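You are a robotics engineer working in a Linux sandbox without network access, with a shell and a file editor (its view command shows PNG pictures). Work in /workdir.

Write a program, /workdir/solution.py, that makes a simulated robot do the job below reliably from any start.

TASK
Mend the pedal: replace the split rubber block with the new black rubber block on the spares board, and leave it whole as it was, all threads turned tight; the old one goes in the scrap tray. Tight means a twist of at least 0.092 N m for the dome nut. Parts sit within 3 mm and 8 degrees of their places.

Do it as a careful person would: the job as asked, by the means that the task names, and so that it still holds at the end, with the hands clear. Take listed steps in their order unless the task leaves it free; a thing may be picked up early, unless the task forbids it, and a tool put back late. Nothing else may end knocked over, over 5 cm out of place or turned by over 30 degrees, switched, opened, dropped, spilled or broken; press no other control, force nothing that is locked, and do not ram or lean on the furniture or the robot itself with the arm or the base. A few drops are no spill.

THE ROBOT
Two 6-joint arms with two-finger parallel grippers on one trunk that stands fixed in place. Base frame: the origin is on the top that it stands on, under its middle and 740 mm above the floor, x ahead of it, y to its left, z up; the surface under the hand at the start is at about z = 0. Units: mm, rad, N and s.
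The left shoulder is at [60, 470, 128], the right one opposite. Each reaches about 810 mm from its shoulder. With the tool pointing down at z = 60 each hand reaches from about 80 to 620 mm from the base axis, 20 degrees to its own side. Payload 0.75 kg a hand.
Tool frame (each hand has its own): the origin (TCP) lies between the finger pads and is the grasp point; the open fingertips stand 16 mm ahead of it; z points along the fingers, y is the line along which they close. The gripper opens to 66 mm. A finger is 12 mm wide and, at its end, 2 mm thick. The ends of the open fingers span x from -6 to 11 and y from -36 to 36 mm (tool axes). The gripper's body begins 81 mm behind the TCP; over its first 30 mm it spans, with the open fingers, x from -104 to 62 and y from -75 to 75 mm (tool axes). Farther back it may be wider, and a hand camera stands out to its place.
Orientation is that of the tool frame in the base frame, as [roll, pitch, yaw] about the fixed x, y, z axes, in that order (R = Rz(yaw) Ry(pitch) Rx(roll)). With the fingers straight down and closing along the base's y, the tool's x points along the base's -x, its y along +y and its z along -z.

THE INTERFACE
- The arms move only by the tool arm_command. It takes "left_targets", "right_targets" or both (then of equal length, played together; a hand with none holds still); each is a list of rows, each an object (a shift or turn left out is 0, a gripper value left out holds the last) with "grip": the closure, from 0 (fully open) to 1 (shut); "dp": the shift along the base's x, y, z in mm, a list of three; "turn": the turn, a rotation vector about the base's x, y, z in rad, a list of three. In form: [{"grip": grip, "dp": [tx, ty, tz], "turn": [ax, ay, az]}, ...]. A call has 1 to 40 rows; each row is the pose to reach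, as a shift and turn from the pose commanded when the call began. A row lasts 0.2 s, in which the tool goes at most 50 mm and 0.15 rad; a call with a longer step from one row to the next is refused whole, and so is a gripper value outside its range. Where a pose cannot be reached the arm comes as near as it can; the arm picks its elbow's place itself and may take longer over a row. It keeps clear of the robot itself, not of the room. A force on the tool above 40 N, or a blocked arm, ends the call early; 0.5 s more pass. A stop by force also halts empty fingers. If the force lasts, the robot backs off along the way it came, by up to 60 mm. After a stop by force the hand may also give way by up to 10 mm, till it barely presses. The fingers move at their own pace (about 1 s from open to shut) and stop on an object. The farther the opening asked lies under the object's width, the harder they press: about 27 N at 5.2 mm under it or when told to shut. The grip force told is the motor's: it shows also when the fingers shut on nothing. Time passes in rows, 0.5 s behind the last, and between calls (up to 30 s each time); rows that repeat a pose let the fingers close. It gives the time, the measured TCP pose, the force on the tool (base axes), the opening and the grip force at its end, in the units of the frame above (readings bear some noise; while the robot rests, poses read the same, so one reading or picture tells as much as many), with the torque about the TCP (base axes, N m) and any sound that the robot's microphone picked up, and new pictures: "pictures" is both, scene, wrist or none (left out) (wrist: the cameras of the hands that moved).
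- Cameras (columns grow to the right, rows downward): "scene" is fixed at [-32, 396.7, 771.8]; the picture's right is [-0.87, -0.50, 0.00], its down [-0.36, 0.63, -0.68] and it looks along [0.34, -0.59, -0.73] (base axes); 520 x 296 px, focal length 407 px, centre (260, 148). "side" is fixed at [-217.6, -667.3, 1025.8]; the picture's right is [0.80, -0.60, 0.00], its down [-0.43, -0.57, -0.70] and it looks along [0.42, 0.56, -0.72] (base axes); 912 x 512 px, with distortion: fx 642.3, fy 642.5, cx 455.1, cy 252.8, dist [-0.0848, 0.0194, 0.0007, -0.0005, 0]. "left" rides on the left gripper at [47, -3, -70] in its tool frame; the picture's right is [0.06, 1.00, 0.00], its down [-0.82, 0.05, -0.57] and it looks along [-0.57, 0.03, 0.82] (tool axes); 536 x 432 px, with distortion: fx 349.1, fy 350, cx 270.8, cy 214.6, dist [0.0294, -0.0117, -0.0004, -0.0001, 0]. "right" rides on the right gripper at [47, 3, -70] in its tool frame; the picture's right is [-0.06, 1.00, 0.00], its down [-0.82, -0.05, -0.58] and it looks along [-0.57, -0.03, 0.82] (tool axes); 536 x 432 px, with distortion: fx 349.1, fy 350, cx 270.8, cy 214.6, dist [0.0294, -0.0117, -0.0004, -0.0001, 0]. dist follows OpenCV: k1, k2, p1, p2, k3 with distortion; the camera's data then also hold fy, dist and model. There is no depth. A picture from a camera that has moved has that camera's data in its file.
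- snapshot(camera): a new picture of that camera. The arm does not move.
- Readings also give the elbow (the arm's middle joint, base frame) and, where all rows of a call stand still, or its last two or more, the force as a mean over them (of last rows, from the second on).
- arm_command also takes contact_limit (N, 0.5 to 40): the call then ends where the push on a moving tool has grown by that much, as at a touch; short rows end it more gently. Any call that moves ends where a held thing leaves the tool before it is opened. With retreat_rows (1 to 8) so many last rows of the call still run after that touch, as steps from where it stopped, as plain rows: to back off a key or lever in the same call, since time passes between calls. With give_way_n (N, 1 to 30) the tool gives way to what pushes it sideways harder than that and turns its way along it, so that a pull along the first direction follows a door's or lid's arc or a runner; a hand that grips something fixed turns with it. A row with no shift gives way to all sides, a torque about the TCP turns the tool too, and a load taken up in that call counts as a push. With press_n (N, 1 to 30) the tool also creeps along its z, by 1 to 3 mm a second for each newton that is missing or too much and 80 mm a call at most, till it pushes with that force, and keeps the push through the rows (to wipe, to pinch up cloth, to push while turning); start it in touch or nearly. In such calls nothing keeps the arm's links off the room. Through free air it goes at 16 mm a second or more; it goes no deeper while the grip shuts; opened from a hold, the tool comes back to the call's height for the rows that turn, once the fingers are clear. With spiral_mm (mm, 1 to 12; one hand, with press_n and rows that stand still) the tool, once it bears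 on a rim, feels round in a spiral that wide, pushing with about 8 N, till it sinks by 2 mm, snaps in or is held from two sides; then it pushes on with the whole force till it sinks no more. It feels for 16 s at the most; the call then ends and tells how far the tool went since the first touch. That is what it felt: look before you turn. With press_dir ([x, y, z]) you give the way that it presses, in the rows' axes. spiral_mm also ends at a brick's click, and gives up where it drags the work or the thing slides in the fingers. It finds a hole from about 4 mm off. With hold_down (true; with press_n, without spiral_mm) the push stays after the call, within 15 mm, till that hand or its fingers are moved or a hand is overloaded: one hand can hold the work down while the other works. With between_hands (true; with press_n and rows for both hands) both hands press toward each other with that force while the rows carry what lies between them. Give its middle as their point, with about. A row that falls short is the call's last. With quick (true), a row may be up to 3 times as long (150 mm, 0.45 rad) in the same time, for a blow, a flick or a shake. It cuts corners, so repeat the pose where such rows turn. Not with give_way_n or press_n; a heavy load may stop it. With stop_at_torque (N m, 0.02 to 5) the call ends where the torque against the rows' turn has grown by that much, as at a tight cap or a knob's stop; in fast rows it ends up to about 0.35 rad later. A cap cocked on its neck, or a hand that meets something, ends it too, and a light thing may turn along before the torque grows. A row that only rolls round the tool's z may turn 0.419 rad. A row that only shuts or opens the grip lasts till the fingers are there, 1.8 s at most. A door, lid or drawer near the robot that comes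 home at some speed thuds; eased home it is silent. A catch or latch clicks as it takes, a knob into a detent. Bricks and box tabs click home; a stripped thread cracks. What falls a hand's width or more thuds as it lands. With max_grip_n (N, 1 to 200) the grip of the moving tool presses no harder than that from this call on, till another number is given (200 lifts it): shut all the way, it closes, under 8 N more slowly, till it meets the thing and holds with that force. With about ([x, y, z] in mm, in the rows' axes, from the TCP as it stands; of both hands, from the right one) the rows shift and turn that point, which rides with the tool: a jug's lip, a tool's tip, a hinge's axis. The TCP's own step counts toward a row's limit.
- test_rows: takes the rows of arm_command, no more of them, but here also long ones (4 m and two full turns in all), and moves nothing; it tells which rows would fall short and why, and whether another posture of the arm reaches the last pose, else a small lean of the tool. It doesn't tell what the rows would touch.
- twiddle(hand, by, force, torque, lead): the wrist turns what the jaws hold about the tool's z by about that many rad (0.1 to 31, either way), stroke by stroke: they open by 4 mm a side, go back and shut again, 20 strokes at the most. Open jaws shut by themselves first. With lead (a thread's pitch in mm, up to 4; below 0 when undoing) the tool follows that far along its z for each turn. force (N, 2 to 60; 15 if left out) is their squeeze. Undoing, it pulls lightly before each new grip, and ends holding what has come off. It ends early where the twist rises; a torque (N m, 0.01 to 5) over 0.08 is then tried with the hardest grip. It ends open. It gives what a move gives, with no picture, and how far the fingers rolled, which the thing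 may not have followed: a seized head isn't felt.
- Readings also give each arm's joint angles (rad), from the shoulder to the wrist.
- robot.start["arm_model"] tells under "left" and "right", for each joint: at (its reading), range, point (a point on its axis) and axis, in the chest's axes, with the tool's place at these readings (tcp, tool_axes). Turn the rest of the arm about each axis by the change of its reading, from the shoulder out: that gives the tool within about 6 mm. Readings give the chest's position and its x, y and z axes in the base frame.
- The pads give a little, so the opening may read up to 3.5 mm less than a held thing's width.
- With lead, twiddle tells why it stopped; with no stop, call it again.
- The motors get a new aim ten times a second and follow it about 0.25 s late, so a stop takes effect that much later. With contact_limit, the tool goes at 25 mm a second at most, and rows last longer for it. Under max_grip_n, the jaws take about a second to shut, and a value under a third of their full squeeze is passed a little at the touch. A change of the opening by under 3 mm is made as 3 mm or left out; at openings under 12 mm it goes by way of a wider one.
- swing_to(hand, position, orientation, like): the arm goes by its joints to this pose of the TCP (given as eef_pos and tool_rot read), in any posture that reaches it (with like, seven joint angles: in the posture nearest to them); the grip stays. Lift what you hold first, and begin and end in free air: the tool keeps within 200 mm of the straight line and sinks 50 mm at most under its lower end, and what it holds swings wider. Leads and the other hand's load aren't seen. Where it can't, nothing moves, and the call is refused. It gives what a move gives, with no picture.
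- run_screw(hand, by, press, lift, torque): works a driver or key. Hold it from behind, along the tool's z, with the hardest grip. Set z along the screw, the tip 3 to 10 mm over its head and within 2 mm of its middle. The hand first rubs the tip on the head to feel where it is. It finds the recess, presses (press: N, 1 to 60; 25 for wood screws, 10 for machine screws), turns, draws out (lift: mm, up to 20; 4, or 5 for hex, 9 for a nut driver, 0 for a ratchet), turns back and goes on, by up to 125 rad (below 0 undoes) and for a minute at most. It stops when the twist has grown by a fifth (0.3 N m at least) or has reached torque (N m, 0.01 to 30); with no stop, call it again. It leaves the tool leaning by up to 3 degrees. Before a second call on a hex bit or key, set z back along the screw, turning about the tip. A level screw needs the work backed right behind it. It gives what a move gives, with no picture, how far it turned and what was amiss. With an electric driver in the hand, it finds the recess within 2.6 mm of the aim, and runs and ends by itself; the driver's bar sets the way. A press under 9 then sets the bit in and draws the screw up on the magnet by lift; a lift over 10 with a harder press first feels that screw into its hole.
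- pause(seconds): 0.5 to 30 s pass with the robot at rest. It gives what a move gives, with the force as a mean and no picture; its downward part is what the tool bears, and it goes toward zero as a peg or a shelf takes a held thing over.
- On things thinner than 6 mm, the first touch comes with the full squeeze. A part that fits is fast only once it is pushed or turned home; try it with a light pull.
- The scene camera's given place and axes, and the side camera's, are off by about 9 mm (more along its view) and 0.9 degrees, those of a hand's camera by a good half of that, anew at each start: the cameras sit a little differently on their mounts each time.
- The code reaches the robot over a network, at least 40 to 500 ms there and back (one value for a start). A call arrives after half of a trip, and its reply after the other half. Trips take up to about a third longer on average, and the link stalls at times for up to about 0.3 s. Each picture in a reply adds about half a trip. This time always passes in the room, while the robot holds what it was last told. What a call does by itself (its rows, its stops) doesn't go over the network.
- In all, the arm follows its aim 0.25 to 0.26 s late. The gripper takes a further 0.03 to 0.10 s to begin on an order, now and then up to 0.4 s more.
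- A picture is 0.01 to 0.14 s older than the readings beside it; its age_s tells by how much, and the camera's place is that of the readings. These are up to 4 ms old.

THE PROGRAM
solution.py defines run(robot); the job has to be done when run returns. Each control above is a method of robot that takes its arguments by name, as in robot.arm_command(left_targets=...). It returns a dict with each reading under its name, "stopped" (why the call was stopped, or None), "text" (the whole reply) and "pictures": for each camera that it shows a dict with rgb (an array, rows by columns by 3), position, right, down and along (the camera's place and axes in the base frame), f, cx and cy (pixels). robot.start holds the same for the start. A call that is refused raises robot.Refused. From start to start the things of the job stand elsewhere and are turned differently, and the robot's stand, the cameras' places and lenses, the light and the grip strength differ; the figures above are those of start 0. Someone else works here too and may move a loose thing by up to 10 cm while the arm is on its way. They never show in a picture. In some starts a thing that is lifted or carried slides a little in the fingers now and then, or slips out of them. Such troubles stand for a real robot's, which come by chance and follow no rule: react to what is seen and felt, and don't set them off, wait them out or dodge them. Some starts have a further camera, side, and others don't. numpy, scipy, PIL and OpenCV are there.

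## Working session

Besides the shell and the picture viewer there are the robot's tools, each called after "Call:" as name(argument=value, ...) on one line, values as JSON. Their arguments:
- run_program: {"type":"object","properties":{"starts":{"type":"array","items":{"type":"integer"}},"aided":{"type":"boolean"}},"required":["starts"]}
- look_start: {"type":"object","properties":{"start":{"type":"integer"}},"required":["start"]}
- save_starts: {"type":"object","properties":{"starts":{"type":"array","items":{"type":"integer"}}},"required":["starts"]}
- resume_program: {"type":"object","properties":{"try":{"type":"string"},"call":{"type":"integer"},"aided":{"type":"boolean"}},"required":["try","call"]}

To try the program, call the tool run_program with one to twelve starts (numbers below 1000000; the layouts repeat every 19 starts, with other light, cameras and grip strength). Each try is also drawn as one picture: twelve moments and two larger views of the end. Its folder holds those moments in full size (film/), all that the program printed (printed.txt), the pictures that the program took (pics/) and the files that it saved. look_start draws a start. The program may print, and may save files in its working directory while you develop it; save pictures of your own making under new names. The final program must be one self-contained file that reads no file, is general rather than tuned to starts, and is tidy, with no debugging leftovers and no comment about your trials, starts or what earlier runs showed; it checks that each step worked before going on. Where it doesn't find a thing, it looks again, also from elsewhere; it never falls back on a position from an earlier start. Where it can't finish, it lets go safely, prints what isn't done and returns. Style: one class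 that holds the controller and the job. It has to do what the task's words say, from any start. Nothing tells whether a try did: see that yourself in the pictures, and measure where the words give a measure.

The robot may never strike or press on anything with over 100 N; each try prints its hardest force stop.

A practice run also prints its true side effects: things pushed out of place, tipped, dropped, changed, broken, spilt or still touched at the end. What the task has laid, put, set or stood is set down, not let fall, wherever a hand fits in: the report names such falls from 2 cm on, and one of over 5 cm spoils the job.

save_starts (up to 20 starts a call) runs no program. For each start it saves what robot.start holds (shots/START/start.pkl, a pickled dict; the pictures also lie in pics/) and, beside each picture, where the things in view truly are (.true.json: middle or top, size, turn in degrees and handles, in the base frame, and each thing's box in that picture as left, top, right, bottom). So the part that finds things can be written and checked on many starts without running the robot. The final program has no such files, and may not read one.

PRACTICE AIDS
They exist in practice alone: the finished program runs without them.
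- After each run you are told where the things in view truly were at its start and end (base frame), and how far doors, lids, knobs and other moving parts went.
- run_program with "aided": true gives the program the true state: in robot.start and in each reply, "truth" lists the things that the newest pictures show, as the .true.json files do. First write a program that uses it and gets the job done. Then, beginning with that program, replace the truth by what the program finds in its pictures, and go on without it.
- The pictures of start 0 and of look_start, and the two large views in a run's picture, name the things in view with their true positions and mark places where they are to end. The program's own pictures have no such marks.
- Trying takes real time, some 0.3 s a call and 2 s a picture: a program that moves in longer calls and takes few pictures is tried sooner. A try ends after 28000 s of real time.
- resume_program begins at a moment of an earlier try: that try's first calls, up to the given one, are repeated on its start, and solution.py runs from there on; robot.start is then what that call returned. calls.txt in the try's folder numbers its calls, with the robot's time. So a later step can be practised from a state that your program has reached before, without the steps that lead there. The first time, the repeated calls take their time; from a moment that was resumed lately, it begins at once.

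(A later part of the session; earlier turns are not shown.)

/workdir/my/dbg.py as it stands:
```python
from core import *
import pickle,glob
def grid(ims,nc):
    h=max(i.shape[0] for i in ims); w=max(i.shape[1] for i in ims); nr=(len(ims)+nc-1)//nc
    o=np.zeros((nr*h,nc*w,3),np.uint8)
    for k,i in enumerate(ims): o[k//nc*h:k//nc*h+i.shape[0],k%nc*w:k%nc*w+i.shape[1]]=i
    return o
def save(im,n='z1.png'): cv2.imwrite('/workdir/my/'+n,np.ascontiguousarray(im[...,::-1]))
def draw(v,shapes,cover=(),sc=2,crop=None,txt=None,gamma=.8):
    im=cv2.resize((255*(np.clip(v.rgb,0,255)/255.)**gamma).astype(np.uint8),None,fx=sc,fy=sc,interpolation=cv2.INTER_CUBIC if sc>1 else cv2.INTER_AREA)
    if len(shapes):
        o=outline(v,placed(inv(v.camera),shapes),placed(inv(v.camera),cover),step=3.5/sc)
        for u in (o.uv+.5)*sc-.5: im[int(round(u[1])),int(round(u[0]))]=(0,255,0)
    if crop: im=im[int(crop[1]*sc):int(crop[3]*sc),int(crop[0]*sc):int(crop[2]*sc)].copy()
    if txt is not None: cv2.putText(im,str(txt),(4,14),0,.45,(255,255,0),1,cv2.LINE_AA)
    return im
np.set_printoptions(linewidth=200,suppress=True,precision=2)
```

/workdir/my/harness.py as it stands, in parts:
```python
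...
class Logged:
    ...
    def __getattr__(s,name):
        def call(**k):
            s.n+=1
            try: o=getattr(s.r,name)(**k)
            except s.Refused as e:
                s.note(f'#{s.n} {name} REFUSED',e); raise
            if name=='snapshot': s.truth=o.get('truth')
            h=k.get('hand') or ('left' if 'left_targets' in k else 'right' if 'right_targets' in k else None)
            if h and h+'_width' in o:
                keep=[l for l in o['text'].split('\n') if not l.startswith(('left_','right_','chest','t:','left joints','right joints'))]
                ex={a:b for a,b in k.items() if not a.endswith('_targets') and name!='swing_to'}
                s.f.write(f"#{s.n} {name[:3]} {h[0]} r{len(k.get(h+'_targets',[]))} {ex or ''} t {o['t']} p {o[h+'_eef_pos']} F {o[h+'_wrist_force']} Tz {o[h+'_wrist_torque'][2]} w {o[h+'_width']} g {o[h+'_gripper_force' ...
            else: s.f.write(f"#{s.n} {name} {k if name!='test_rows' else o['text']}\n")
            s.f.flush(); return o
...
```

```bash
cd /workdir; for s in 8 27 17 2; do echo == $s; grep -n "STEP\|TROUBLE\|felt\|relay\|pull\|!!" runs/031_start$s/log.txt | grep -v "torque against\|stop_at_torque" | sed 's/  */ /g' | cut -c1-170; done
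```

```text
== 8
1:STEP 0 get_ready [] after call 0 t 0.0
77:STEP 1 find ['scrap tray'] after call 56 t 151.8
82:STEP 2 find ['new block'] after call 58 t 158.1
91:STEP 3 take_off ['first dome nut'] after call 61 t 170.9
164: pull [ 0.56 0.53 20.71 0. 0. 0. ] [1.1, -0.7, -2.1] 11.2
212:STEP 4 take_off ['second dome nut'] after call 123 t 299.1
289: pull [-0.07 0.25 26.29 -0. -0. 0.01] [-1.8, 5.0, -2.0] 11.2
342:STEP 5 take_off ['end plate'] after call 190 t 438.6
388:STEP 6 scrap ['split block'] after call 213 t 471.1
446:STEP 7 put_on ['new block'] after call 242 t 523.9
514:#273 arm l r30 t 579.4 p [335.0, -33.7, 170.7] F [0.3, 0.0, 6.4] Tz -0.01 w 23.2 g 28.9 q6 2.569 !! stops so far: 1, the hardest at 42 N / stopped in row 4 (left hand
515: TROUBLE the left arm was stopped: stopped in row 4 (left hand): the force on the tool passed its limit at 42 N (the readings are from after the stop); the commanded 
517:#275 arm l r8 t 583.1 p [337.0, -36.8, 225.8] F [4.8, -7.2, 2.4] Tz 0.02 w 22.3 g 29.1 q6 2.587 !! stops so far: 1, the hardest at 42 N
518:#276 swi l r0 t 584.2 p [337.6, -37.4, 219.8] F [-1.0, 1.5, -0.7] Tz -0.01 w 22.3 g 28.7 q6 2.587 !! stops so far: 1, the hardest at 42 N
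519:#277 arm r r1 t 585.4 p [283.3, -408.8, 301.7] F [-0.6, -0.5, -0.4] Tz 0.01 w 46.4 g 0.0 q6 0.01 !! stops so far: 1, the hardest at 42 N
520:#278 swi r r0 t 586.5 p [283.3, -408.8, 301.7] F [1.6, -0.2, 1.3] Tz -0.04 w 46.4 g 0.1 q6 0.01 !! stops so far: 1, the hardest at 42 N
521:#279 arm l r29 t 593.5 p [297.0, 395.4, 300.5] F [1.2, -0.9, -0.3] Tz 0.0 w 22.3 g 28.8 q6 -0.01 !! stops so far: 1, the hardest at 42 N
522:#280 arm r r24 t 599.3 p [307.5, -55.7, 237.8] F [-2.6, -4.3, -2.2] Tz 0.02 w 66.1 g 0.1 q6 0.012 !! stops so far: 1, the hardest at 42 N
525: relay
526:#282 arm r r24 t 605.8 p [287.9, -406.7, 302.1] F [1.7, 0.7, 2.1] Tz 0.0 w 66.1 g 0.1 q6 0.003 !! stops so far: 1, the hardest at 42 N
527:#283 arm l r37 t 614.0 p [132.9, -66.6, 75.0] F [0.2, -1.0, 0.8] Tz 0.02 w 22.3 g 29.6 q6 2.115 !! stops so far: 1, the hardest at 42 N
528:#284 arm l r1 t 615.0 p [129.3, -66.3, 76.0] F [0.2, 0.0, -2.3] Tz 0.02 w 22.3 g 28.5 q6 2.124 !! stops so far: 1, the hardest at 42 N
530:#285 arm l r1 t 616.1 p [129.0, -68.6, 80.4] F [1.2, -1.9, -1.6] Tz -0.01 w 22.3 g 28.8 q6 2.122 !! stops so far: 1, the hardest at 42 N
536:#287 arm l r3 t 618.1 p [131.8, -68.3, 65.6] F [1.7, -5.8, 0.4] Tz 0.0 w 22.3 g 29.2 q6 2.059 !! stops so far: 1, the hardest at 42 N
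538:#288 arm l r1 t 619.1 p [130.8, -67.9, 65.1] F [0.5, -2.2, 0.4] Tz 0.03 w 22.3 g 28.8 q6 2.053 !! stops so far: 1, the hardest at 42 N
540:#289 arm l r1 t 620.1 p [129.5, -66.7, 66.7] F [-1.8, 5.0, -0.8] Tz 0.04 w 22.3 g 28.7 q6 2.061 !! stops so far: 1, the hardest at 42 N
542:#290 arm l r1 t 621.0 p [129.8, -70.1, 65.9] F [0.3, -0.9, 1.7] Tz -0.02 w 22.3 g 29.5 q6 2.063 !! stops so far: 1, the hardest at 42 N
548:#292 arm l r6 t 623.6 p [131.8, -67.3, 55.1] F [1.6, 0.4, 0.7] Tz 0.01 w 22.3 g 29.0 q6 2.051 !! stops so far: 1, the hardest at 42 N
550:#293 arm l r1 t 625.1 p [131.2, -66.6, 54.5] F [-0.2, -0.2, 0.6] Tz -0.02 w 40.3 g 0.2 q6 2.053 !! stops so far: 1, the hardest at 42 N
551:#294 arm l r5 t 626.9 p [137.4, -61.2, 84.7] F [-0.5, 0.8, -1.6] Tz -0.01 w 40.3 g 0.1 q6 2.058 !! stops so far: 1, the hardest at 42 N
555:#296 arm l r36 t 635.6 p [293.0, 396.6, 306.1] F [1.9, -1.3, 1.7] Tz -0.01 w 40.3 g 0.1 q6 -0.017 !! stops so far: 1, the hardest at 42 N
556:#297 arm r r29 t 642.7 p [159.8, -53.9, 101.8] F [-0.2, -0.5, 3.0] Tz 0.0 w 40.0 g 0.2 q6 0.511 !! stops so far: 1, the hardest at 42 N
557:#298 arm r r1 t 643.7 p [159.3, -54.4, 99.9] F [1.6, 4.3, 1.1] Tz 0.04 w 40.0 g 0.0 q6 0.511 !! stops so far: 1, the hardest at 42 N
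559:#299 arm r r1 t 644.7 p [159.3, -53.9, 103.0] F [-0.5, 0.1, -2.4] Tz -0.01 w 40.0 g 0.0 q6 0.515 !! stops so far: 1, the hardest at 42 N
563:#301 arm r r2 t 646.5 p [153.9, -54.6, 84.0] F [1.3, 1.7, 0.9] Tz 0.02 w 40.0 g 0.1 q6 0.518 !! stops so far: 1, the hardest at 42 N
565:#302 arm r r1 t 647.5 p [153.9, -56.8, 79.0] F [0.4, -2.0, -0.9] Tz -0.04 w 40.0 g 0.0 q6 0.511 !! stops so far: 1, the hardest at 42 N
569:#304 arm r r3 t 649.5 p [153.0, -57.9, 56.5] F [-0.1, 2.3, 1.5] Tz 0.04 w 40.0 g 0.1 q6 0.513 !! stops so far: 1, the hardest at 42 N
571:#305 arm r r1 t 650.6 p [152.7, -59.6, 52.9] F [0.7, 3.5, 0.3] Tz 0.03 w 40.0 g 0.0 q6 0.518 !! stops so far: 1, the hardest at 42 N
573:#306 arm r r1 t 651.6 p [150.6, -59.9, 54.0] F [-0.1, -0.5, -1.5] Tz -0.07 w 40.0 g 0.0 q6 0.513 !! stops so far: 1, the hardest at 42 N
575:#307 arm r r1 t 652.6 p [151.2, -58.4, 56.5] F [-0.6, -0.6, -2.8] Tz -0.02 w 40.0 g 0.0 q6 0.518 !! stops so far: 1, the hardest at 42 N
579:#309 arm r r1 t 654.2 p [151.3, -58.1, 57.0] F [-1.0, 1.7, -0.2] Tz 0.01 w 22.3 g 29.0 q6 0.518 !! stops so far: 1, the hardest at 42 N
580:#310 arm r r5 t 656.0 p [151.3, -58.7, 79.4] F [0.5, -0.5, -1.8] Tz -0.02 w 23.8 g 18.9 q6 0.525 !! stops so far: 1, the hardest at 42 N
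581:#311 arm r r35 t 664.0 p [343.6, -23.5, 216.9] F [4.0, 5.6, 2.6] Tz 0.03 w 22.3 g 28.8 q6 2.567 !! stops so far: 1, the hardest at 42 N
582:#312 arm r r1 t 665.1 p [346.3, -23.3, 211.6] F [-4.0, -6.2, -3.6] Tz 0.0 w 22.3 g 28.7 q6 2.576 !! stops so far: 1, the hardest at 42 N
589:#314 arm r r2 t 666.9 p [345.8, -21.3, 199.3] F [2.7, 4.8, 1.0] Tz 0.03 w 22.3 g 28.9 q6 2.574 !! stops so far: 1, the hardest at 42 N
591:#315 arm r r1 t 667.9 p [344.6, -21.1, 197.9] F [3.6, 6.1, 1.4] Tz 0.04 w 22.3 g 28.9 q6 2.571 !! stops so far: 1, the hardest at 42 N
593:#316 arm r r1 t 668.9 p [345.0, -21.1, 198.0] F [4.6, 5.7, 2.7] Tz 0.01 w 22.3 g 28.9 q6 2.571 !! stops so far: 1, the hardest at 42 N
595:#317 arm r r1 t 669.9 p [344.5, -20.9, 198.2] F [3.0, 4.3, 1.4] Tz -0.05 w 22.3 g 29.4 q6 2.571 !! stops so far: 1, the hardest at 42 N
602:#319 arm r r6 t 672.5 p [345.0, -21.0, 189.8] F [3.6, 5.8, 0.8] Tz -0.01 w 22.3 g 28.6 q6 2.569 !! stops so far: 1, the hardest at 42 N
604:#320 arm r r15 t 676.4 p [343.4, -22.4, 125.6] F [0.2, 0.6, 1.7] Tz -0.03 w 22.3 g 29.1 q6 2.548 !! stops so far: 1, the hardest at 42 N
606:#321 arm r r7 t 678.6 p [344.1, -22.0, 109.7] F [-1.5, -2.0, 2.3] Tz 0.01 w 22.3 g 29.0 q6 2.539 !! stops so far: 1, the hardest at 42 N
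608:#322 arm r r1 t 680.1 p [344.5, -21.2, 110.7] F [-0.4, 0.7, -0.2] Tz -0.02 w 40.3 g 0.1 q6 2.539 !! stops so far: 1, the hardest at 42 N
609:#323 arm r r5 t 682.0 p [345.1, -28.3, 140.4] F [0.0, 0.8, -2.1] Tz 0.01 w 40.3 g 0.0 q6 2.541 !! stops so far: 1, the hardest at 42 N
613:STEP 8 put_on ['end plate'] after call 324 t 682.0
614:#325 arm r r28 t 689.5 p [284.8, -406.7, 306.5] F [1.6, 1.1, 2.3] Tz -0.02 w 40.3 g 0.2 q6 0.005 !! stops so far: 1, the hardest at 42 N
615:#326 arm l r22 t 695.1 p [101.1, 176.5, 104.9] F [-0.5, 0.4, 1.4] Tz 0.0 w 66.1 g 0.0 q6 -0.187 !! stops so far: 1, the hardest at 42 N
621:#328 arm l r10 t 698.7 p [96.6, 132.9, 68.3] F [-0.5, -1.5, 1.2] Tz -0.01 w 43.9 g 0.0 q6 -0.129 !! stops so far: 1, the hardest at 42 N
622:#329 arm l r1 t 699.7 p [96.1, 133.4, 68.5] F [0.6, -3.2, -0.5] Tz -0.01 w 43.9 g 0.1 q6 -0.141 !! stops so far: 1, the hardest at 42 N
626:#331 arm l r2 t 701.5 p [97.2, 133.6, 41.9] F [0.1, -0.4, 1.2] Tz 0.04 w 43.9 g 0.0 q6 -0.127 !! stops so far: 1, the hardest at 42 N
630:#333 arm l r4 t 703.7 p [94.3, 131.8, 17.2] F [-0.2, -1.2, 1.4] Tz 0.02 w 43.9 g 0.0 q6 -0.115 !! stops so far: 1, the hardest at 42 N
632:#334 arm l r1 t 704.7 p [95.6, 132.2, 15.9] F [0.3, -2.2, 0.5] Tz 0.0 w 43.9 g 0.1 q6 -0.131 !! stops so far: 1, the hardest at 42 N
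634:#335 arm l r1 t 705.7 p [95.7, 133.0, 17.3] F [0.8, -2.8, -1.1] Tz 0.0 w 43.9 g 0.0 q6 -0.124 !! stops so far: 1, the hardest at 42 N
636:#336 arm l r1 t 706.7 p [94.4, 132.5, 17.5] F [-0.2, 0.9, -0.3] Tz -0.02 w 43.9 g 0.0 q6 -0.141 !! stops so far: 1, the hardest at 42 N
640:#338 arm l r1 t 708.8 p [95.2, 132.4, 17.6] F [-0.8, 0.5, 0.0] Tz -0.01 w 28.1 g 29.3 q6 -0.133 !! stops so far: 1, the hardest at 42 N
641:#339 arm l r5 t 710.6 p [95.2, 133.5, 42.0] F [1.0, 0.1, -2.4] Tz 0.0 w 28.1 g 29.4 q6 -0.133 !! stops so far: 1, the hardest at 42 N
642:#340 arm l r25 t 716.5 p [338.6, 11.1, 165.6] F [4.0, -6.9, 1.9] Tz 0.0 w 28.1 g 29.2 q6 -0.581 !! stops so far: 1, the hardest at 42 N
643:#341 arm l r2 t 717.8 p [337.8, 12.7, 175.8] F [3.4, -3.8, -0.4] Tz -0.01 w 28.1 g 29.4 q6 -0.579 !! stops so far: 1, the hardest at 42 N
650:#343 arm l r3 t 719.8 p [338.7, 12.4, 158.5] F [3.9, -6.1, 0.8] Tz -0.02 w 28.1 g 28.8 q6 -0.576 !! stops so far: 1, the hardest at 42 N
652:#344 arm l r1 t 720.8 p [339.4, 13.6, 157.5] F [3.8, -5.4, 0.5] Tz -0.01 w 28.1 g 29.1 q6 -0.574 !! stops so far: 1, the hardest at 42 N
654:#345 arm l r1 t 721.9 p [338.4, 13.9, 161.5] F [-3.6, 5.0, -2.1] Tz 0.01 w 28.1 g 29.3 q6 -0.578 !! stops so far: 1, the hardest at 42 N
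656:#346 arm l r1 t 723.0 p [337.8, 12.0, 158.3] F [-3.5, 5.6, -3.1] Tz 0.0 w 28.1 g 28.8 q6 -0.576 !! stops so far: 1, the hardest at 42 N
663:#348 arm l r7 t 725.7 p [338.5, 11.7, 140.0] F [3.2, -4.9, 0.5] Tz 0.0 w 28.1 g 29.4 q6 -0.569 !! stops so far: 1, the hardest at 42 N
665:#349 arm l r3 t 727.2 p [338.0, 12.0, 139.3] F [3.4, -5.3, 1.9] Tz 0.03 w 28.1 g 29.2 q6 -0.578 !! stops so far: 1, the hardest at 42 N
667:#350 arm l r1 t 728.3 p [338.3, 11.8, 139.0] F [1.6, -3.2, 1.1] Tz -0.01 w 43.9 g 0.0 q6 -0.578 !! stops so far: 1, the hardest at 42 N
668:#351 arm l r5 t 730.1 p [337.4, 14.3, 176.0] F [-3.3, 5.3, -2.1] Tz 0.0 w 43.9 g 0.1 q6 -0.579 !! stops so far: 1, the hardest at 42 N
672:STEP 9 fasten ['second dome nut'] after call 352 t 730.1
673:#353 arm l r26 t 737.1 p [296.8, 395.8, 304.6] F [1.8, 0.0, 1.2] Tz 0.02 w 43.9 g 0.2 q6 -0.023 !! stops so far: 1, the hardest at 42 N
674:#354 arm r r27 t 743.7 p [202.5, -68.6, 99.2] F [0.6, 0.1, 2.3] Tz 0.02 w 66.1 g 0.0 q6 0.229 !! stops so far: 1, the hardest at 42 N
681:#356 arm r r8 t 747.4 p [208.5, -51.9, 76.2] F [1.5, 1.1, 1.7] Tz -0.02 w 66.1 g 0.1 q6 0.227 !! stops so far: 1, the hardest at 42 N
705:#358 arm r r29 t 755.1 p [285.4, -406.0, 301.9] F [2.2, 1.3, 0.9] Tz -0.02 w 66.1 g 0.0 q6 -0.002 !! stops so far: 1, the hardest at 42 N
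706:#359 arm l r34 t 763.3 p [212.7, -25.5, 64.3] F [-0.7, -0.8, 1.3] Tz -0.02 w 22.0 g 0.0 q6 -0.426 !! stops so far: 1, the hardest at 42 N
707:#360 arm l r1 t 764.2 p [212.2, -25.0, 62.1] F [-0.2, 0.2, -2.3] Tz -0.04 w 22.0 g 0.0 q6 -0.44 !! stops so far: 1, the hardest at 42 N
709:#361 arm l r1 t 765.2 p [211.7, -26.6, 67.7] F [0.4, 0.5, -1.8] Tz 0.0 w 22.0 g 0.1 q6 -0.428 !! stops so far: 1, the hardest at 42 N
713:#363 arm l r2 t 767.0 p [213.2, -30.0, 48.4] F [-0.6, -1.6, 0.6] Tz -0.01 w 22.0 g 0.1 q6 -0.374 !! stops so far: 1, the hardest at 42 N
715:#364 arm l r1 t 768.0 p [213.1, -29.0, 43.4] F [-0.7, -0.4, 0.8] Tz -0.02 w 22.0 g 0.0 q6 -0.368 !! stops so far: 1, the hardest at 42 N
719:#366 arm l r4 t 770.2 p [214.2, -28.4, 17.9] F [1.0, -0.5, 1.2] Tz 0.02 w 22.0 g 0.1 q6 -0.354 !! stops so far: 1, the hardest at 42 N
721:#367 arm l r1 t 771.2 p [212.7, -28.7, 16.8] F [1.1, 0.0, -0.9] Tz 0.0 w 22.0 g 0.1 q6 -0.346 !! stops so far: 1, the hardest at 42 N
723:#368 arm l r1 t 772.2 p [211.5, -29.0, 16.9] F [0.0, -0.8, -1.4] Tz 0.0 w 22.0 g 0.2 q6 -0.354 !! stops so far: 1, the hardest at 42 N
725:#369 arm l r1 t 773.2 p [213.3, -29.5, 17.8] F [-1.5, 0.5, -1.8] Tz 0.03 w 22.0 g 0.1 q6 -0.354 !! stops so far: 1, the hardest at 42 N
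729:#371 arm l r1 t 774.8 p [213.8, -29.0, 18.7] F [-0.2, 0.2, 0.6] Tz 0.07 w 11.2 g 29.0 q6 -0.354 !! stops so far: 1, the hardest at 42 N
730:#372 arm l r5 t 776.6 p [213.1, -28.1, 39.9] F [-0.1, 0.0, -3.2] Tz 0.05 w 11.2 g 29.3 q6 -0.356 !! stops so far: 1, the hardest at 42 N
731:#373 arm l r22 t 781.9 p [339.4, 46.4, 177.3] F [3.1, -6.2, 1.7] Tz 0.02 w 11.2 g 28.8 q6 -1.655 !! stops so far: 1, the hardest at 42 N
732:#374 arm l r1 t 782.9 p [340.9, 47.6, 175.7] F [3.6, -5.6, 1.9] Tz 0.01 w 11.2 g 29.2 q6 -1.667 !! stops so far: 1, the hardest at 42 N
739:#376 arm l r3 t 784.8 p [337.1, 45.4, 156.3] F [3.7, -5.3, 0.3] Tz 0.0 w 11.2 g 28.6 q6 -1.649 !! stops so far: 1, the hardest at 42 N
746:#378 arm l r7 t 787.6 p [338.2, 45.9, 149.1] F [2.0, -1.1, 12.2] Tz -0.01 w 11.2 g 29.5 q6 -1.646 !! stops so far: 1, the hardest at 42 N
748:#379 arm l r1 t 789.1 p [336.9, 46.4, 147.9] F [0.2, 1.8, -0.9] Tz 0.0 w 22.1 g 0.0 q6 -1.646 !! stops so far: 1, the hardest at 42 N
749:#380 arm l r5 t 791.0 p [335.9, 46.2, 179.4] F [-2.7, 4.1, -1.6] Tz 0.0 w 22.1 g 0.2 q6 -1.646 !! stops so far: 1, the hardest at 42 N
753:#382 arm l r40 t 800.5 p [338.2, 46.8, 199.3] F [-0.7, 2.1, -0.2] Tz 0.01 w 22.1 g 0.0 q6 2.063 !! stops so far: 1, the hardest at 42 N
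754:#383 arm l r7 t 802.8 p [338.4, 46.9, 200.4] F [0.9, -1.1, 0.0] Tz 0.01 w 22.1 g 0.0 q6 2.55 !! stops so far: 1, the hardest at 42 N
755:#384 arm l r1 t 803.8 p [340.1, 46.7, 197.7] F [1.8, -3.2, 0.3] Tz 0.0 w 22.1 g 0.0 q6 2.553 !! stops so far: 1, the hardest at 42 N
759:#386 arm l r2 t 805.5 p [339.7, 46.8, 172.1] F [2.8, -5.3, 1.8] Tz 0.01 w 22.1 g 0.0 q6 2.545 !! stops so far: 1, the hardest at 42 N
761:#387 arm l r1 t 806.5 p [338.3, 46.1, 173.7] F [2.6, -4.4, 0.7] Tz 0.01 w 22.1 g 0.0 q6 2.539 !! stops so far: 1, the hardest at 42 N
765:#389 arm l r4 t 808.7 p [340.2, 47.7, 152.6] F [0.6, -1.2, 1.8] Tz -0.04 w 22.1 g 0.0 q6 2.546 !! stops so far: 1, the hardest at 42 N
767:#390 arm l r1 t 809.7 p [340.6, 47.2, 148.7] F [0.8, -0.9, 1.9] Tz 0.02 w 22.1 g 0.1 q6 2.546 !! stops so far: 1, the hardest at 42 N
769:#391 arm l r2 t 810.9 p [340.8, 47.5, 148.2] F [-0.7, 0.3, -0.6] Tz 0.04 w 22.1 g 0.1 q6 2.545 !! stops so far: 1, the hardest at 42 N
770:#392 arm l r1 t 812.4 p [339.6, 47.1, 148.1] F [-1.0, 1.0, 0.2] Tz -0.02 w 11.2 g 29.3 q6 2.545 !! stops so far: 1, the hardest at 42 N
773:#394 arm l r1 t 817.8 p [339.1, 47.1, 148.5] F [0.1, 1.8, 0.3] Tz 0.02 w 22.1 g 0.0 q6 -2.868 !! stops so far: 1, the hardest at 42 N
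774:#395 arm l r15 t 821.6 p [339.9, 47.1, 149.4] F [-0.4, 0.8, -0.9] Tz 0.01 w 22.1 g 0.2 q6 2.384 !! stops so far: 1, the hardest at 42 N
775:#396 arm l r1 t 822.7 p [341.0, 46.0, 149.1] F [1.4, -1.2, 1.5] Tz 0.01 w 22.1 g 0.0 q6 2.393 !! stops so far: 1, the hardest at 42 N
777:#397 arm l r1 t 823.7 p [340.1, 47.2, 146.0] F [1.7, -4.1, 0.9] Tz 0.05 w 22.1 g 0.0 q6 2.382 !! stops so far: 1, the hardest at 42 N
779:#398 arm l r1 t 824.8 p [340.5, 48.2, 148.4] F [-1.4, 1.8, -1.5] Tz -0.01 w 22.1 g 0.1 q6 2.386 !! stops so far: 1, the hardest at 42 N
781:#399 arm l r1 t 826.3 p [339.5, 47.2, 148.5] F [-1.1, 0.5, 0.2] Tz 0.01 w 11.2 g 28.7 q6 2.386 !! stops so far: 1, the hardest at 42 N
784:#401 arm l r1 t 831.1 p [339.3, 47.0, 147.6] F [1.4, -0.9, 1.0] Tz 0.04 w 22.1 g 0.0 q6 -2.861 !! stops so far: 1, the hardest at 42 N
785:#402 arm l r15 t 834.9 p [339.5, 47.1, 147.3] F [1.0, -1.0, -0.2] Tz 0.02 w 22.1 g 0.1 q6 2.37 !! stops so far: 1, the hardest at 42 N
786:#403 arm l r1 t 836.4 p [339.9, 47.7, 147.5] F [-1.3, 2.0, 0.7] Tz 0.01 w 11.2 g 29.0 q6 2.381 !! stops so far: 1, the hardest at 42 N
789:#405 arm l r1 t 841.8 p [338.9, 47.3, 146.8] F [-2.3, 1.2, -2.2] Tz 0.01 w 22.1 g 0.0 q6 -2.869 !! stops so far: 1, the hardest at 42 N
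< truncated lines 118-158 >
...0.3, 1.0, 1.7] Tz 0.01 w 22.0 g 0.0 q6 0.038 !! stops so far: 1, the hardest at 42 N
884:#455 arm r r1 t 951.2 p [185.8, 33.6, 18.4] F [0.2, -0.7, -0.3] Tz -0.02 w 22.0 g 0.1 q6 0.038 !! stops so far: 1, the hardest at 42 N
886:#456 arm r r1 t 952.1 p [185.1, 33.4, 17.7] F [-0.5, 2.7, 1.5] Tz 0.01 w 22.0 g 0.1 q6 0.04 !! stops so far: 1, the hardest at 42 N
888:#457 arm r r1 t 953.1 p [183.7, 32.8, 17.0] F [-2.0, -5.3, -0.1] Tz -0.01 w 22.0 g 0.2 q6 0.038 !! stops so far: 1, the hardest at 42 N
892:#459 arm r r1 t 955.2 p [183.7, 33.2, 17.3] F [-1.4, -2.1, 0.3] Tz -0.03 w 11.2 g 29.0 q6 0.033 !! stops so far: 1, the hardest at 42 N
893:#460 arm r r5 t 957.1 p [184.0, 32.2, 36.1] F [-0.6, -0.7, -2.5] Tz 0.01 w 11.2 g 29.5 q6 0.033 !! stops so far: 1, the hardest at 42 N
894:#461 arm r r19 t 961.7 p [343.3, -20.2, 181.8] F [-0.8, 0.0, 0.8] Tz 0.0 w 11.2 g 29.1 q6 0.508 !! stops so far: 1, the hardest at 42 N
895:#462 arm r r2 t 963.0 p [345.7, -21.4, 171.8] F [-1.7, -2.0, -0.7] Tz 0.01 w 11.2 g 28.8 q6 0.504 !! stops so far: 1, the hardest at 42 N
897:#463 arm r r1 t 964.1 p [345.3, -21.9, 170.9] F [-1.8, -3.5, -2.3] Tz 0.01 w 11.2 g 28.8 q6 0.504 !! stops so far: 1, the hardest at 42 N
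899:#464 arm r r1 t 965.2 p [344.9, -20.6, 174.5] F [-0.8, -0.1, -2.6] Tz 0.02 w 11.2 g 29.2 q6 0.506 !! stops so far: 1, the hardest at 42 N
906:#466 arm r r3 t 967.2 p [343.4, -21.1, 154.1] F [4.7, 7.0, 1.7] Tz 0.0 w 11.2 g 29.7 q6 0.51 !! stops so far: 1, the hardest at 42 N
908:#467 arm r r1 t 968.2 p [343.8, -22.1, 157.5] F [5.4, 7.8, 2.9] Tz 0.0 w 11.2 g 28.5 q6 0.508 !! stops so far: 1, the hardest at 42 N
910:#468 arm r r1 t 969.3 p [341.4, -21.2, 159.5] F [-3.4, -5.9, -2.5] Tz 0.04 w 11.2 g 29.2 q6 0.503 !! stops so far: 1, the hardest at 42 N
912:#469 arm r r1 t 970.3 p [342.8, -21.4, 159.3] F [-1.3, -3.4, 0.3] Tz 0.03 w 11.2 g 29.1 q6 0.504 !! stops so far: 1, the hardest at 42 N
919:#471 arm r r8 t 973.4 p [343.9, -21.6, 147.2] F [0.7, -1.0, 7.9] Tz -0.02 w 11.2 g 29.1 q6 0.515 !! stops so far: 1, the hardest at 42 N
921:#472 arm r r1 t 974.9 p [343.7, -22.5, 146.2] F [0.5, 0.7, 0.3] Tz 0.03 w 22.1 g 0.1 q6 0.51 !! stops so far: 1, the hardest at 42 N
922:#473 arm r r5 t 976.8 p [343.9, -21.9, 177.1] F [3.6, 5.6, 2.1] Tz 0.0 w 22.1 g 0.2 q6 0.51 !! stops so far: 1, the hardest at 42 N
926:#475 arm r r36 t 985.6 p [344.1, -21.3, 196.7] F [-1.4, -1.4, -0.4] Tz 0.0 w 22.1 g 0.1 q6 -2.642 !! stops so far: 1, the hardest at 42 N
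927:#476 arm r r1 t 986.7 p [344.5, -20.7, 197.4] F [4.5, 7.6, 2.8] Tz -0.01 w 22.1 g 0.1 q6 -2.653 !! stops so far: 1, the hardest at 42 N
931:#478 arm r r2 t 988.5 p [343.5, -21.2, 178.9] F [-1.7, -1.8, 0.3] Tz 0.04 w 22.1 g 0.1 q6 -2.646 !! stops so far: 1, the hardest at 42 N
933:#479 arm r r1 t 989.6 p [344.3, -21.2, 173.0] F [-1.5, -2.4, 0.8] Tz -0.04 w 22.1 g 0.0 q6 -2.646 !! stops so far: 1, the hardest at 42 N
937:#481 arm r r3 t 991.6 p [345.7, -20.3, 145.5] F [4.1, 7.2, 1.4] Tz -0.02 w 22.1 g 0.0 q6 -2.653 !! stops so far: 1, the hardest at 42 N
939:#482 arm r r1 t 992.5 p [346.4, -21.5, 147.8] F [4.9, 6.4, -0.1] Tz -0.01 w 22.1 g 0.0 q6 -2.646 !! stops so far: 1, the hardest at 42 N
941:#483 arm r r1 t 993.6 p [343.9, -22.3, 150.5] F [4.5, 6.2, 1.9] Tz -0.01 w 22.1 g 0.2 q6 -2.642 !! stops so far: 1, the hardest at 42 N
943:#484 arm r r1 t 994.6 p [343.2, -21.4, 151.4] F [-0.7, -1.8, -0.6] Tz -0.01 w 22.1 g 0.1 q6 -2.655 !! stops so far: 1, the hardest at 42 N
945:#485 arm r r2 t 995.8 p [343.3, -21.2, 151.4] F [1.4, 1.8, 0.1] Tz -0.02 w 22.1 g 0.1 q6 -2.648 !! stops so far: 1, the hardest at 42 N
946:#486 arm r r1 t 996.8 p [344.6, -21.2, 151.6] F [-2.4, -2.5, -0.8] Tz -0.01 w 22.1 g 0.1 q6 -2.642 !! stops so far: 1, the hardest at 42 N
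948:#487 arm r r1 t 997.8 p [345.2, -21.1, 149.2] F [-4.7, -6.4, -3.0] Tz 0.02 w 22.1 g 0.0 q6 -2.655 !! stops so far: 1, the hardest at 42 N
950:#488 arm r r1 t 998.9 p [344.9, -21.2, 149.2] F [-1.1, -3.2, -0.5] Tz 0.02 w 11.2 g 29.0 q6 -2.655 !! stops so far: 1, the hardest at 42 N
953:#490 arm r r1 t 1004.6 p [345.0, -21.2, 148.9] F [-2.8, -3.9, -1.7] Tz 0.02 w 22.1 g 0.1 q6 2.868 !! stops so far: 1, the hardest at 42 N
954:#491 arm r r15 t 1008.6 p [344.9, -21.1, 149.8] F [0.1, 0.7, 1.1] Tz 0.02 w 22.1 g 0.2 q6 -2.374 !! stops so far: 1, the hardest at 42 N
955:#492 arm r r1 t 1009.7 p [345.1, -21.1, 149.1] F [1.2, 0.7, -0.3] Tz 0.03 w 22.1 g 0.0 q6 -2.375 !! stops so far: 1, the hardest at 42 N
957:#493 arm r r1 t 1011.2 p [344.9, -21.3, 147.9] F [2.1, 3.9, 4.8] Tz -0.02 w 11.2 g 29.4 q6 -2.375 !! stops so far: 1, the hardest at 42 N
960:#495 arm r r1 t 1016.6 p [344.9, -21.0, 147.2] F [1.0, 1.0, 1.0] Tz 0.0 w 22.1 g 0.0 q6 2.869 !! stops so far: 1, the hardest at 42 N
961:#496 arm r r15 t 1020.4 p [344.5, -21.4, 147.5] F [-2.7, -4.0, -2.0] Tz 0.02 w 22.1 g 0.0 q6 -2.363 !! stops so far: 1, the hardest at 42 N
962:#497 arm r r1 t 1022.0 p [344.5, -21.4, 147.7] F [-0.8, -2.3, 0.4] Tz -0.01 w 11.2 g 29.0 q6 -2.372 !! stops so far: 1, the hardest at 42 N
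965:#499 arm r r1 t 1027.7 p [345.0, -21.8, 147.0] F [-1.7, -4.5, -1.6] Tz -0.02 w 22.1 g 0.1 q6 2.866 !! stops so far: 1, the hardest at 42 N
966:#500 arm r r15 t 1031.6 p [344.9, -21.6, 148.4] F [-1.4, -2.2, -1.4] Tz 0.02 w 22.1 g 0.1 q6 -2.368 !! stops so far: 1, the hardest at 42 N
967:#501 arm r r1 t 1032.7 p [344.9, -21.4, 148.4] F [1.1, 1.0, 1.3] Tz -0.01 w 22.1 g 0.1 q6 -2.379 !! stops so far: 1, the hardest at 42 N
969:#502 arm r r1 t 1033.7 p [344.5, -21.0, 146.5] F [0.8, 1.6, 1.2] Tz 0.03 w 22.1 g 0.1 q6 -2.381 !! stops so far: 1, the hardest at 42 N
971:#503 arm r r1 t 1035.2 p [344.5, -21.5, 146.3] F [1.8, 1.4, 3.8] Tz -0.02 w 11.2 g 29.6 q6 -2.381 !! stops so far: 1, the hardest at 42 N
974:#505 arm r r1 t 1041.0 p [344.7, -21.5, 145.9] F [0.5, 0.7, -0.4] Tz -0.01 w 22.1 g 0.0 q6 2.868 !! stops so far: 1, the hardest at 42 N
975:#506 arm r r15 t 1044.8 p [344.4, -21.4, 147.7] F [-1.6, -2.9, -0.3] Tz -0.01 w 22.1 g 0.1 q6 -2.363 !! stops so far: 1, the hardest at 42 N
976:#507 arm r r1 t 1045.9 p [344.8, -20.7, 143.0] F [-1.9, -4.4, -1.0] Tz -0.04 w 22.1 g 0.0 q6 -2.375 !! stops so far: 1, the hardest at 42 N
978:#508 arm r r1 t 1046.9 p [343.6, -21.1, 144.6] F [0.2, 1.0, -1.8] Tz 0.01 w 22.1 g 0.0 q6 -2.363 !! stops so far: 1, the hardest at 42 N
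980:#509 arm r r1 t 1048.4 p [343.9, -21.2, 144.8] F [-1.9, -1.7, -0.2] Tz 0.0 w 11.2 g 29.1 q6 -2.363 !! stops so far: 1, the hardest at 42 N
983:#511 arm r r1 t 1054.2 p [344.7, -22.0, 144.1] F [-0.7, -3.2, -1.2] Tz 0.02 w 22.1 g 0.1 q6 2.861 !! stops so far: 1, the hardest at 42 N
984:#512 arm r r15 t 1058.0 p [344.1, -21.9, 144.8] F [-0.8, -1.9, -1.0] Tz 0.0 w 22.1 g 0.1 q6 -2.381 !! stops so far: 1, the hardest at 42 N
985:#513 arm r r1 t 1059.5 p [343.5, -21.5, 145.9] F [-3.5, -6.2, -0.7] Tz 0.02 w 11.2 g 29.3 q6 -2.386 !! stops so far: 1, the hardest at 42 N
988:#515 arm r r1 t 1067.6 p [344.5, -22.4, 145.4] F [-0.4, -2.6, -1.1] Tz 0.03 w 22.1 g 0.0 q6 2.868 !! stops so far: 1, the hardest at 42 N
989:#516 arm r r15 t 1071.5 p [344.9, -21.3, 147.6] F [1.2, 1.6, 0.9] Tz -0.01 w 22.1 g 0.0 q6 -2.358 !! stops so far: 1, the hardest at 42 N
990:#517 arm r r1 t 1072.5 p [344.3, -21.4, 142.3] F [0.5, 1.1, 2.5] Tz -0.04 w 22.1 g 0.1 q6 -2.377 !! stops so far: 1, the hardest at 42 N
992:#518 arm r r1 t 1073.6 p [344.1, -21.6, 140.8] F [-0.4, -1.6, -2.0] Tz 0.02 w 22.1 g 0.0 q6 -2.361 !! stops so far: 1, the hardest at 42 N
994:#519 arm r r1 t 1074.7 p [345.6, -20.7, 146.4] F [0.7, 1.6, -0.4] Tz 0.0 w 22.1 g 0.2 q6 -2.372 !! stops so far: 1, the hardest at 42 N
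996:#520 arm r r1 t 1076.2 p [346.2, -20.8, 145.2] F [2.6, 3.7, 2.0] Tz 0.01 w 11.2 g 28.6 q6 -2.372 !! stops so far: 1, the hardest at 42 N
999:#522 arm r r1 t 1084.2 p [345.2, -19.9, 144.4] F [0.9, 0.9, 0.3] Tz -0.02 w 22.1 g 0.0 q6 2.868 !! stops so far: 1, the hardest at 42 N
1000:#523 arm r r15 t 1088.0 p [344.6, -21.0, 146.4] F [-0.5, -1.9, 0.0] Tz 0.0 w 22.1 g 0.0 q6 -2.363 !! stops so far: 1, the hardest at 42 N
1001:#524 arm r r1 t 1089.0 p [344.6, -20.7, 142.9] F [2.6, 3.7, 1.0] Tz 0.0 w 22.1 g 0.1 q6 -2.37 !! stops so far: 1, the hardest at 42 N
1003:#525 arm r r1 t 1090.5 p [344.9, -20.9, 142.0] F [0.2, -1.2, 0.1] Tz 0.01 w 11.2 g 29.4 q6 -2.372 !! stops so far: 1, the hardest at 42 N
1006:#527 arm r r1 t 1094.2 p [344.9, -20.9, 141.8] F [1.0, 1.0, 0.5] Tz -0.01 w 22.1 g 0.0 q6 -1.29 !! stops so far: 1, the hardest at 42 N
1007:#528 arm r r2 t 1095.3 p [344.9, -20.9, 141.8] F [0.5, 0.8, 0.3] Tz 0.01 w 22.1 g 0.1 q6 -1.276 !! stops so far: 1, the hardest at 42 N
1008:#529 arm r r1 t 1096.8 p [344.9, -21.0, 141.8] F [0.8, 0.4, -0.3] Tz -0.05 w 11.2 g 28.8 q6 -1.276 !! stops so far: 1, the hardest at 42 N
1009:#530 arm r r3 t 1098.3 p [345.1, -21.0, 141.8] F [-0.8, -2.4, 1.0] Tz 0.16 w 11.2 g 29.4 q6 -1.218 !! stops so far: 1, the hardest at 42 N
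1010:#531 arm r r3 t 1099.7 p [345.1, -21.1, 141.9] F [-1.4, -3.6, 0.3] Tz 0.21 w 11.2 g 29.0 q6 -1.152 !! stops so far: 1, the hardest at 42 N
1011:#532 arm r r3 t 1101.1 p [345.2, -21.2, 141.9] F [-1.4, -3.6, -0.1] Tz 0.27 w 11.3 g 29.4 q6 -1.082 !! stops so far: 1, the hardest at 42 N
1013:#533 arm r r1 t 1102.6 p [345.2, -21.1, 141.9] F [-1.0, -0.8, -0.1] Tz 0.02 w 22.3 g 0.1 q6 -1.063 !! stops so far: 1, the hardest at 42 N
1014:#534 arm r r2 t 1103.9 p [345.0, -21.3, 142.4] F [0.7, 2.0, 2.1] Tz 0.0 w 22.3 g 0.1 q6 -1.218 !! stops so far: 1, the hardest at 42 N
1015:#535 arm r r1 t 1105.4 p [345.1, -21.2, 142.3] F [-0.3, 2.2, 0.2] Tz 0.04 w 11.2 g 29.5 q6 -1.22 !! stops so far: 1, the hardest at 42 N
1016:#536 arm r r3 t 1106.8 p [345.1, -21.2, 142.3] F [2.8, 1.9, 0.1] Tz 0.12 w 11.2 g 28.9 q6 -1.161 !! stops so far: 1, the hardest at 42 N
1017:#537 arm r r3 t 1108.2 p [345.1, -21.2, 142.3] F [-1.1, -0.6, -0.1] Tz 0.22 w 11.2 g 29.2 q6 -1.093 !! stops so far: 1, the hardest at 42 N
1018:#538 arm r r3 t 1109.7 p [345.2, -21.4, 142.3] F [-1.4, -3.8, 0.0] Tz 0.24 w 11.3 g 28.9 q6 -1.028 !! stops so far: 1, the hardest at 42 N
1020:#539 arm r r1 t 1110.8 p [345.2, -21.4, 142.3] F [0.8, 0.9, 0.3] Tz 0.03 w 22.3 g 0.0 q6 -1.007 !! stops so far: 1, the hardest at 42 N
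1021:#540 arm r r5 t 1112.6 p [345.1, -21.1, 175.5] F [-3.7, -6.9, -2.4] Tz 0.0 w 22.3 g 0.2 q6 -1.009 !! stops so far: 1, the hardest at 42 N
1022:STEP 11 clear_off [] after call 540 t 1112.6
1023:#541 arm r r27 t 1118.9 p [287.5, -403.8, 310.8] F [1.9, 1.1, 1.4] Tz 0.01 w 22.3 g 0.1 q6 0.017 !! stops so far: 1, the hardest at 42 N
== 27
1:STEP 0 get_ready [] after call 0 t 0.0
77:STEP 1 find ['scrap tray'] after call 56 t 139.2
106:STEP 2 find ['new block'] after call 80 t 185.9
115:STEP 3 take_off ['first dome nut'] after call 83 t 198.2
196: pull [-0.12 -0.12 24.77 -0. 0. 0.01] [-3.6, -6.7, -2.5] 11.1
242:STEP 4 take_off ['second dome nut'] after call 148 t 323.8
311: pull [ 0.06 -0.12 25.97 0.01 0.01 0.01] [-3.6, 3.9, -2.0] 11.1
358:STEP 5 take_off ['end plate'] after call 208 t 456.8
408:STEP 6 scrap ['split block'] after call 233 t 490.4
469:STEP 7 put_on ['new block'] after call 263 t 535.1
552:STEP 8 put_on ['end plate'] after call 301 t 592.6
565: TROUBLE the end plate is not where it was
652:#349 arm l r2 {'press_n': 4, 'spiral_mm': 3, 'press_dir': [0, 0, -1]} t 665.7 p [339.2, 13.9, 138.4] F [0.2, -0.1, 0.8] Tz 0.0 w 28.1 g 26.9 q6 -0.588 !! the left too
653: felt [ 0.45 0.58 -6.49 -0.65 -0.46 -0.31]
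661:STEP 9 fasten ['second dome nut'] after call 353 t 669.4
769:#392 arm l r2 {'press_n': 4, 'spiral_mm': 3, 'press_dir': [0, 0, -1]} t 753.6 p [339.4, 47.9, 148.9] F [-2.9, -0.9, 1.1] Tz 0.01 w 11.1 g 26.9 q6 -1.648 !! the left t
770: felt [ 1.78 0.27 5.76 -1.24 0.05 -0.58]
824:#414 arm l r2 {'press_n': 4, 'spiral_mm': 3, 'press_dir': [0, 0, -1]} t 789.6 p [338.1, 48.1, 148.9] F [13.2, -14.1, 7.2] Tz 0.0 w 11.1 g 26.8 q6 -1.609 !! the left t
825: felt [ 0.73 -0.1 4.96 -1.63 -1.48 0.49]
960:STEP 10 fasten ['first dome nut'] after call 500 t 934.6
1058:#534 arm r r2 {'press_n': 4, 'spiral_mm': 3, 'press_dir': [0, 0, -1]} t 997.6 p [342.8, -21.8, 146.1] F [0.9, 1.5, 0.6] Tz -0.07 w 11.1 g 26.5 q6 0.494 !! the right 
1059: felt [ 0.49 -0.3 3.32 1.36 -0.85 0.28]
1203:STEP 11 clear_off [] after call 628 t 1157.5
== 17
1:STEP 0 get_ready [] after call 0 t 0.0
77:STEP 1 find ['scrap tray'] after call 56 t 133.1
82:STEP 2 find ['new block'] after call 58 t 139.6
91:STEP 3 take_off ['first dome nut'] after call 61 t 151.6
170: pull [-0.56 -1.29 31.88 0. -0. 0.02] [-3.5, -5.7, -3.3] 11.0
216:STEP 4 take_off ['second dome nut'] after call 125 t 270.8
297: pull [ 0.08 0.41 26.73 0. 0. 0.01] [-3.6, 4.7, -2.6] 11.0
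343:STEP 5 take_off ['end plate'] after call 190 t 396.7
395:STEP 6 scrap ['split block'] after call 216 t 428.0
457:STEP 7 put_on ['new block'] after call 247 t 476.9
543:STEP 8 put_on ['end plate'] after call 286 t 530.6
623:STEP 9 fasten ['second dome nut'] after call 322 t 576.1
669:#344 arm l r2 {'press_n': 4, 'spiral_mm': 3, 'press_dir': [0, 0, -1]} t 609.5 p [337.2, 39.4, 149.8] F [-0.4, -0.1, 1.9] Tz 0.0 w 11.2 g 30.1 q6 -1.438 !! the left to
670: felt [ 0.9 0.88 3.93 -0.78 -0.8 0.1 ]
812:STEP 10 fasten ['first dome nut'] after call 436 t 760.2
880:#468 arm r r2 {'press_n': 4, 'spiral_mm': 3, 'press_dir': [0, 0, -1]} t 817.7 p [354.3, -24.8, 148.6] F [0.6, 1.9, 7.2] Tz -0.01 w 11.0 g 30.2 q6 -1.815 !! the right 
881: felt [ 2.91 -0.78 5.79 1.35 -0.69 -0.29]
931:#488 arm r r2 {'press_n': 4, 'spiral_mm': 3, 'press_dir': [0, 0, -1]} t 845.5 p [353.8, -24.4, 148.4] F [0.7, 2.4, 8.1] Tz -0.05 w 11.0 g 30.3 q6 -1.799 !! the right 
932: felt [ 2.61 -0.57 6.77 1.12 -0.77 -0.26]
967:#502 arm r r2 {'press_n': 4, 'spiral_mm': 3, 'press_dir': [0, 0, -1]} t 868.7 p [353.6, -25.1, 148.3] F [-0.2, 1.5, 0.7] Tz -0.04 w 11.2 g 29.6 q6 -1.803 !! the right
968: felt [ 2.43 -0.6 5.06 2.34 -0.54 0.57]
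1111:STEP 11 clear_off [] after call 598 t 1021.5
== 2
1:STEP 0 get_ready [] after call 0 t 0.0
77:STEP 1 find ['scrap tray'] after call 56 t 149.2
82:STEP 2 find ['new block'] after call 58 t 155.2
91:STEP 3 take_off ['first dome nut'] after call 61 t 167.7
164: pull [-0.66 -1.41 26.78 -0.01 0.01 0.01] [-0.7, -0.9, -2.9] 11.0
210:STEP 4 take_off ['second dome nut'] after call 122 t 290.0
315: pull [-1.41 0.65 27.78 0.05 -0.03 0.02] [4.8, 7.3, 2.2] 11.0
361:STEP 5 take_off ['end plate'] after call 199 t 427.6
413:STEP 6 scrap ['split block'] after call 225 t 464.9
459:STEP 7 put_on ['new block'] after call 247 t 500.6
514:STEP 8 put_on ['end plate'] after call 274 t 560.9
598:STEP 9 fasten ['second dome nut'] after call 312 t 613.7
646:#335 arm r r2 {'press_n': 4, 'spiral_mm': 3, 'press_dir': [0, 0, -1]} t 661.1 p [357.9, 8.8, 146.8] F [3.7, 1.7, 10.3] Tz 0.0 w 11.0 g 33.2 q6 0.948 !! the right tool
647: felt [-0.69 1.42 3.63 -0.4 -0.72 -0.84]
815:STEP 10 fasten ['first dome nut'] after call 447 t 843.2
1013:STEP 11 clear_off [] after call 569 t 1038.9
```

```bash
cd /workdir; sed -i "s/'chest','t:',/'chest','t:','stops so far',/" my/harness.py; sed -i 's/ !! stops so far: 1, the hardest at 42 N$//' runs/031_start8/log.txt; sed -n 476,516p runs/031_start8/log.txt | sed 's/  */ /g' | cut -c1-150
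```

```text
 go [-1.46 0.12 -7.14 0.53 0.42 -0.31] lag [ -3. -36. 8. 3. -8. -1.]
#259 arm l r1 t 561.8 p [338.9, -23.3, 195.3] F [4.3, -5.8, 2.9] Tz 0.0 w 22.3 g 29.5 q6 2.569 
 go [-1.31 0.66 1.58 0.15 0.08 0.36] lag [ -5. -47. 6. 1. -2. 0.]
#260 arm l r1 t 562.9 p [336.0, -21.6, 192.7] F [4.2, -7.5, 1.5] Tz -0.05 w 22.3 g 29.8 q6 2.58 
 go [ 1.65 -1. 4.11 -0.68 -0.47 -0.14] lag [ -3. -48. -3. 3. 4. -6.]
#261 arm l r1 t 564.0 p [338.2, -22.9, 198.2] F [0.8, -1.4, -0.7] Tz -0.01 w 22.3 g 29.1 q6 2.573 
 go [-0.58 0.24 -1.26 0.03 0.47 0.18] lag [ 1. -49. -10. -2. -2. -0.]
#262 snapshot {'camera': 'left'}
 truth new block arm [341.0, -18.0, 176.0] yaw 89.0 tilt 3 err [-3.1 -6.3 2.8]
 load 0.58 110 [-0.13 -0.12 1.32 -0.09 2.43 0.09]
 pedal 0.62 156 [ 0.12 -0.99 0.94 0.42 -0.05 -0.11]
 hover [ 0.65 1.12 -0.83 -2.89 -0.34 -0.18]
#263 arm l r1 t 565.7 p [336.4, -23.0, 203.4] F [-4.1, 6.3, -3.4] Tz -0.05 w 22.3 g 28.7 q6 2.588 
 go [ 1.09 -1.02 -4.32 0.64 -0.05 -0.18] lag [ -4. -1. -28. 4. 14. -4.]
#264 arm l r1 t 566.7 p [337.7, -24.9, 198.5] F [-3.4, 6.6, -3.2] Tz 0.02 w 22.3 g 29.3 q6 2.587 
 go [-0.26 0.81 0.57 -0.27 0.08 -0. ] lag [ -1. -12. -7. 1. 1. 2.]
#265 arm l r1 t 567.9 p [336.7, -26.2, 193.8] F [4.3, -7.7, 1.7] Tz 0.0 w 22.3 g 28.8 q6 2.58 
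 go [ 0.71 2.14 5.21 -0.27 -0.38 0.35] lag [ 3. -55. 8. -2. -7. -0.]
#266 arm l r1 t 568.9 p [338.8, -23.2, 199.2] F [4.0, -8.5, 1.7] Tz -0.02 w 22.3 g 28.9 q6 2.587 
 go [-1.29 -0.88 -0.09 0.25 0.12 -0.22] lag [ 3. -47. -5. 2. 4. -3.]
#267 snapshot {'camera': 'left'}
 truth new block arm [342.0, -18.0, 177.0] yaw 89.0 tilt 2 err [-3.3 -5.7 4.3]
 load 0.57 110 [ 0.01 -0.01 0.01 -0.04 -0.04 -0.07]
 pedal 0.6 155 [ 0.2 -1.32 0.51 0.17 0.04 -0.1 ]
 hover [ 1.18 2.15 -0.33 -2.14 -1.14 0.38]
#268 arm l r1 t 570.5 p [337.3, -23.7, 204.4] F [-1.2, 3.8, -1.3] Tz 0.03 w 22.3 g 29.0 q6 2.587 
 go [ 0.31 -1.66 -4.81 0.1 0.26 -0.26] lag [ -2. -5. -18. 0. 7. 3.]
#269 arm l r1 t 571.5 p [337.6, -25.9, 199.7] F [-3.7, 5.7, -3.0] Tz -0.01 w 22.3 g 29.1 q6 2.585 
 go [-0.1 0.56 -0.18 -0.07 0.1 -0.12] lag [ -1. -12. -8. -7. -4. 8.]
#270 snapshot {'camera': 'left'}
 truth new block arm [341.0, -21.0, 177.0] yaw 89.0 tilt 2 err [-3.3 -6. 3.8]
 load 0.56 110 [-0.04 0.01 0.05 -0.02 0.06 0. ]
 pedal 0.55 155 [ 0.22 0.71 0.34 0.06 -0.01 0.26]
 hover [-0.29 -1.24 -0.18 -2.21 -1.33 -0.15]
#271 arm l r6 t 574.2 p [336.0, -25.6, 188.9] F [-3.9, 4.9, -2.1] Tz 0.01 w 22.3 g 29.0 q6 2.583 
 lower [-1.82 -1.44 1.17 -1. -0.17 -0.48] [-3.9, 4.9, -2.1]
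#272 arm l r14 t 577.9 p [334.7, -33.7, 170.5] F [-0.9, -5.3, 29.8] Tz 0.03 w 22.9 g 29.2 q6 2.564 
 lower [ -1.48 -12.12 50.28 -5.96 -2.99 -0.78] [-0.9, -5.3, 29.8]
#273 arm l r30 t 579.4 p [335.0, -33.7, 170.7] F [0.3, 0.0, 6.4] Tz -0.01 w 23.2 g 28.9 q6 2.569 !! stops so far: 1, the hardest at 42 N / stopped in 
 TROUBLE the left arm was stopped: stopped in row 4 (left hand): the force on the tool passed its limit at 42 N (the readings are from after the stop)
#274 pause {'seconds': 0.5}
```

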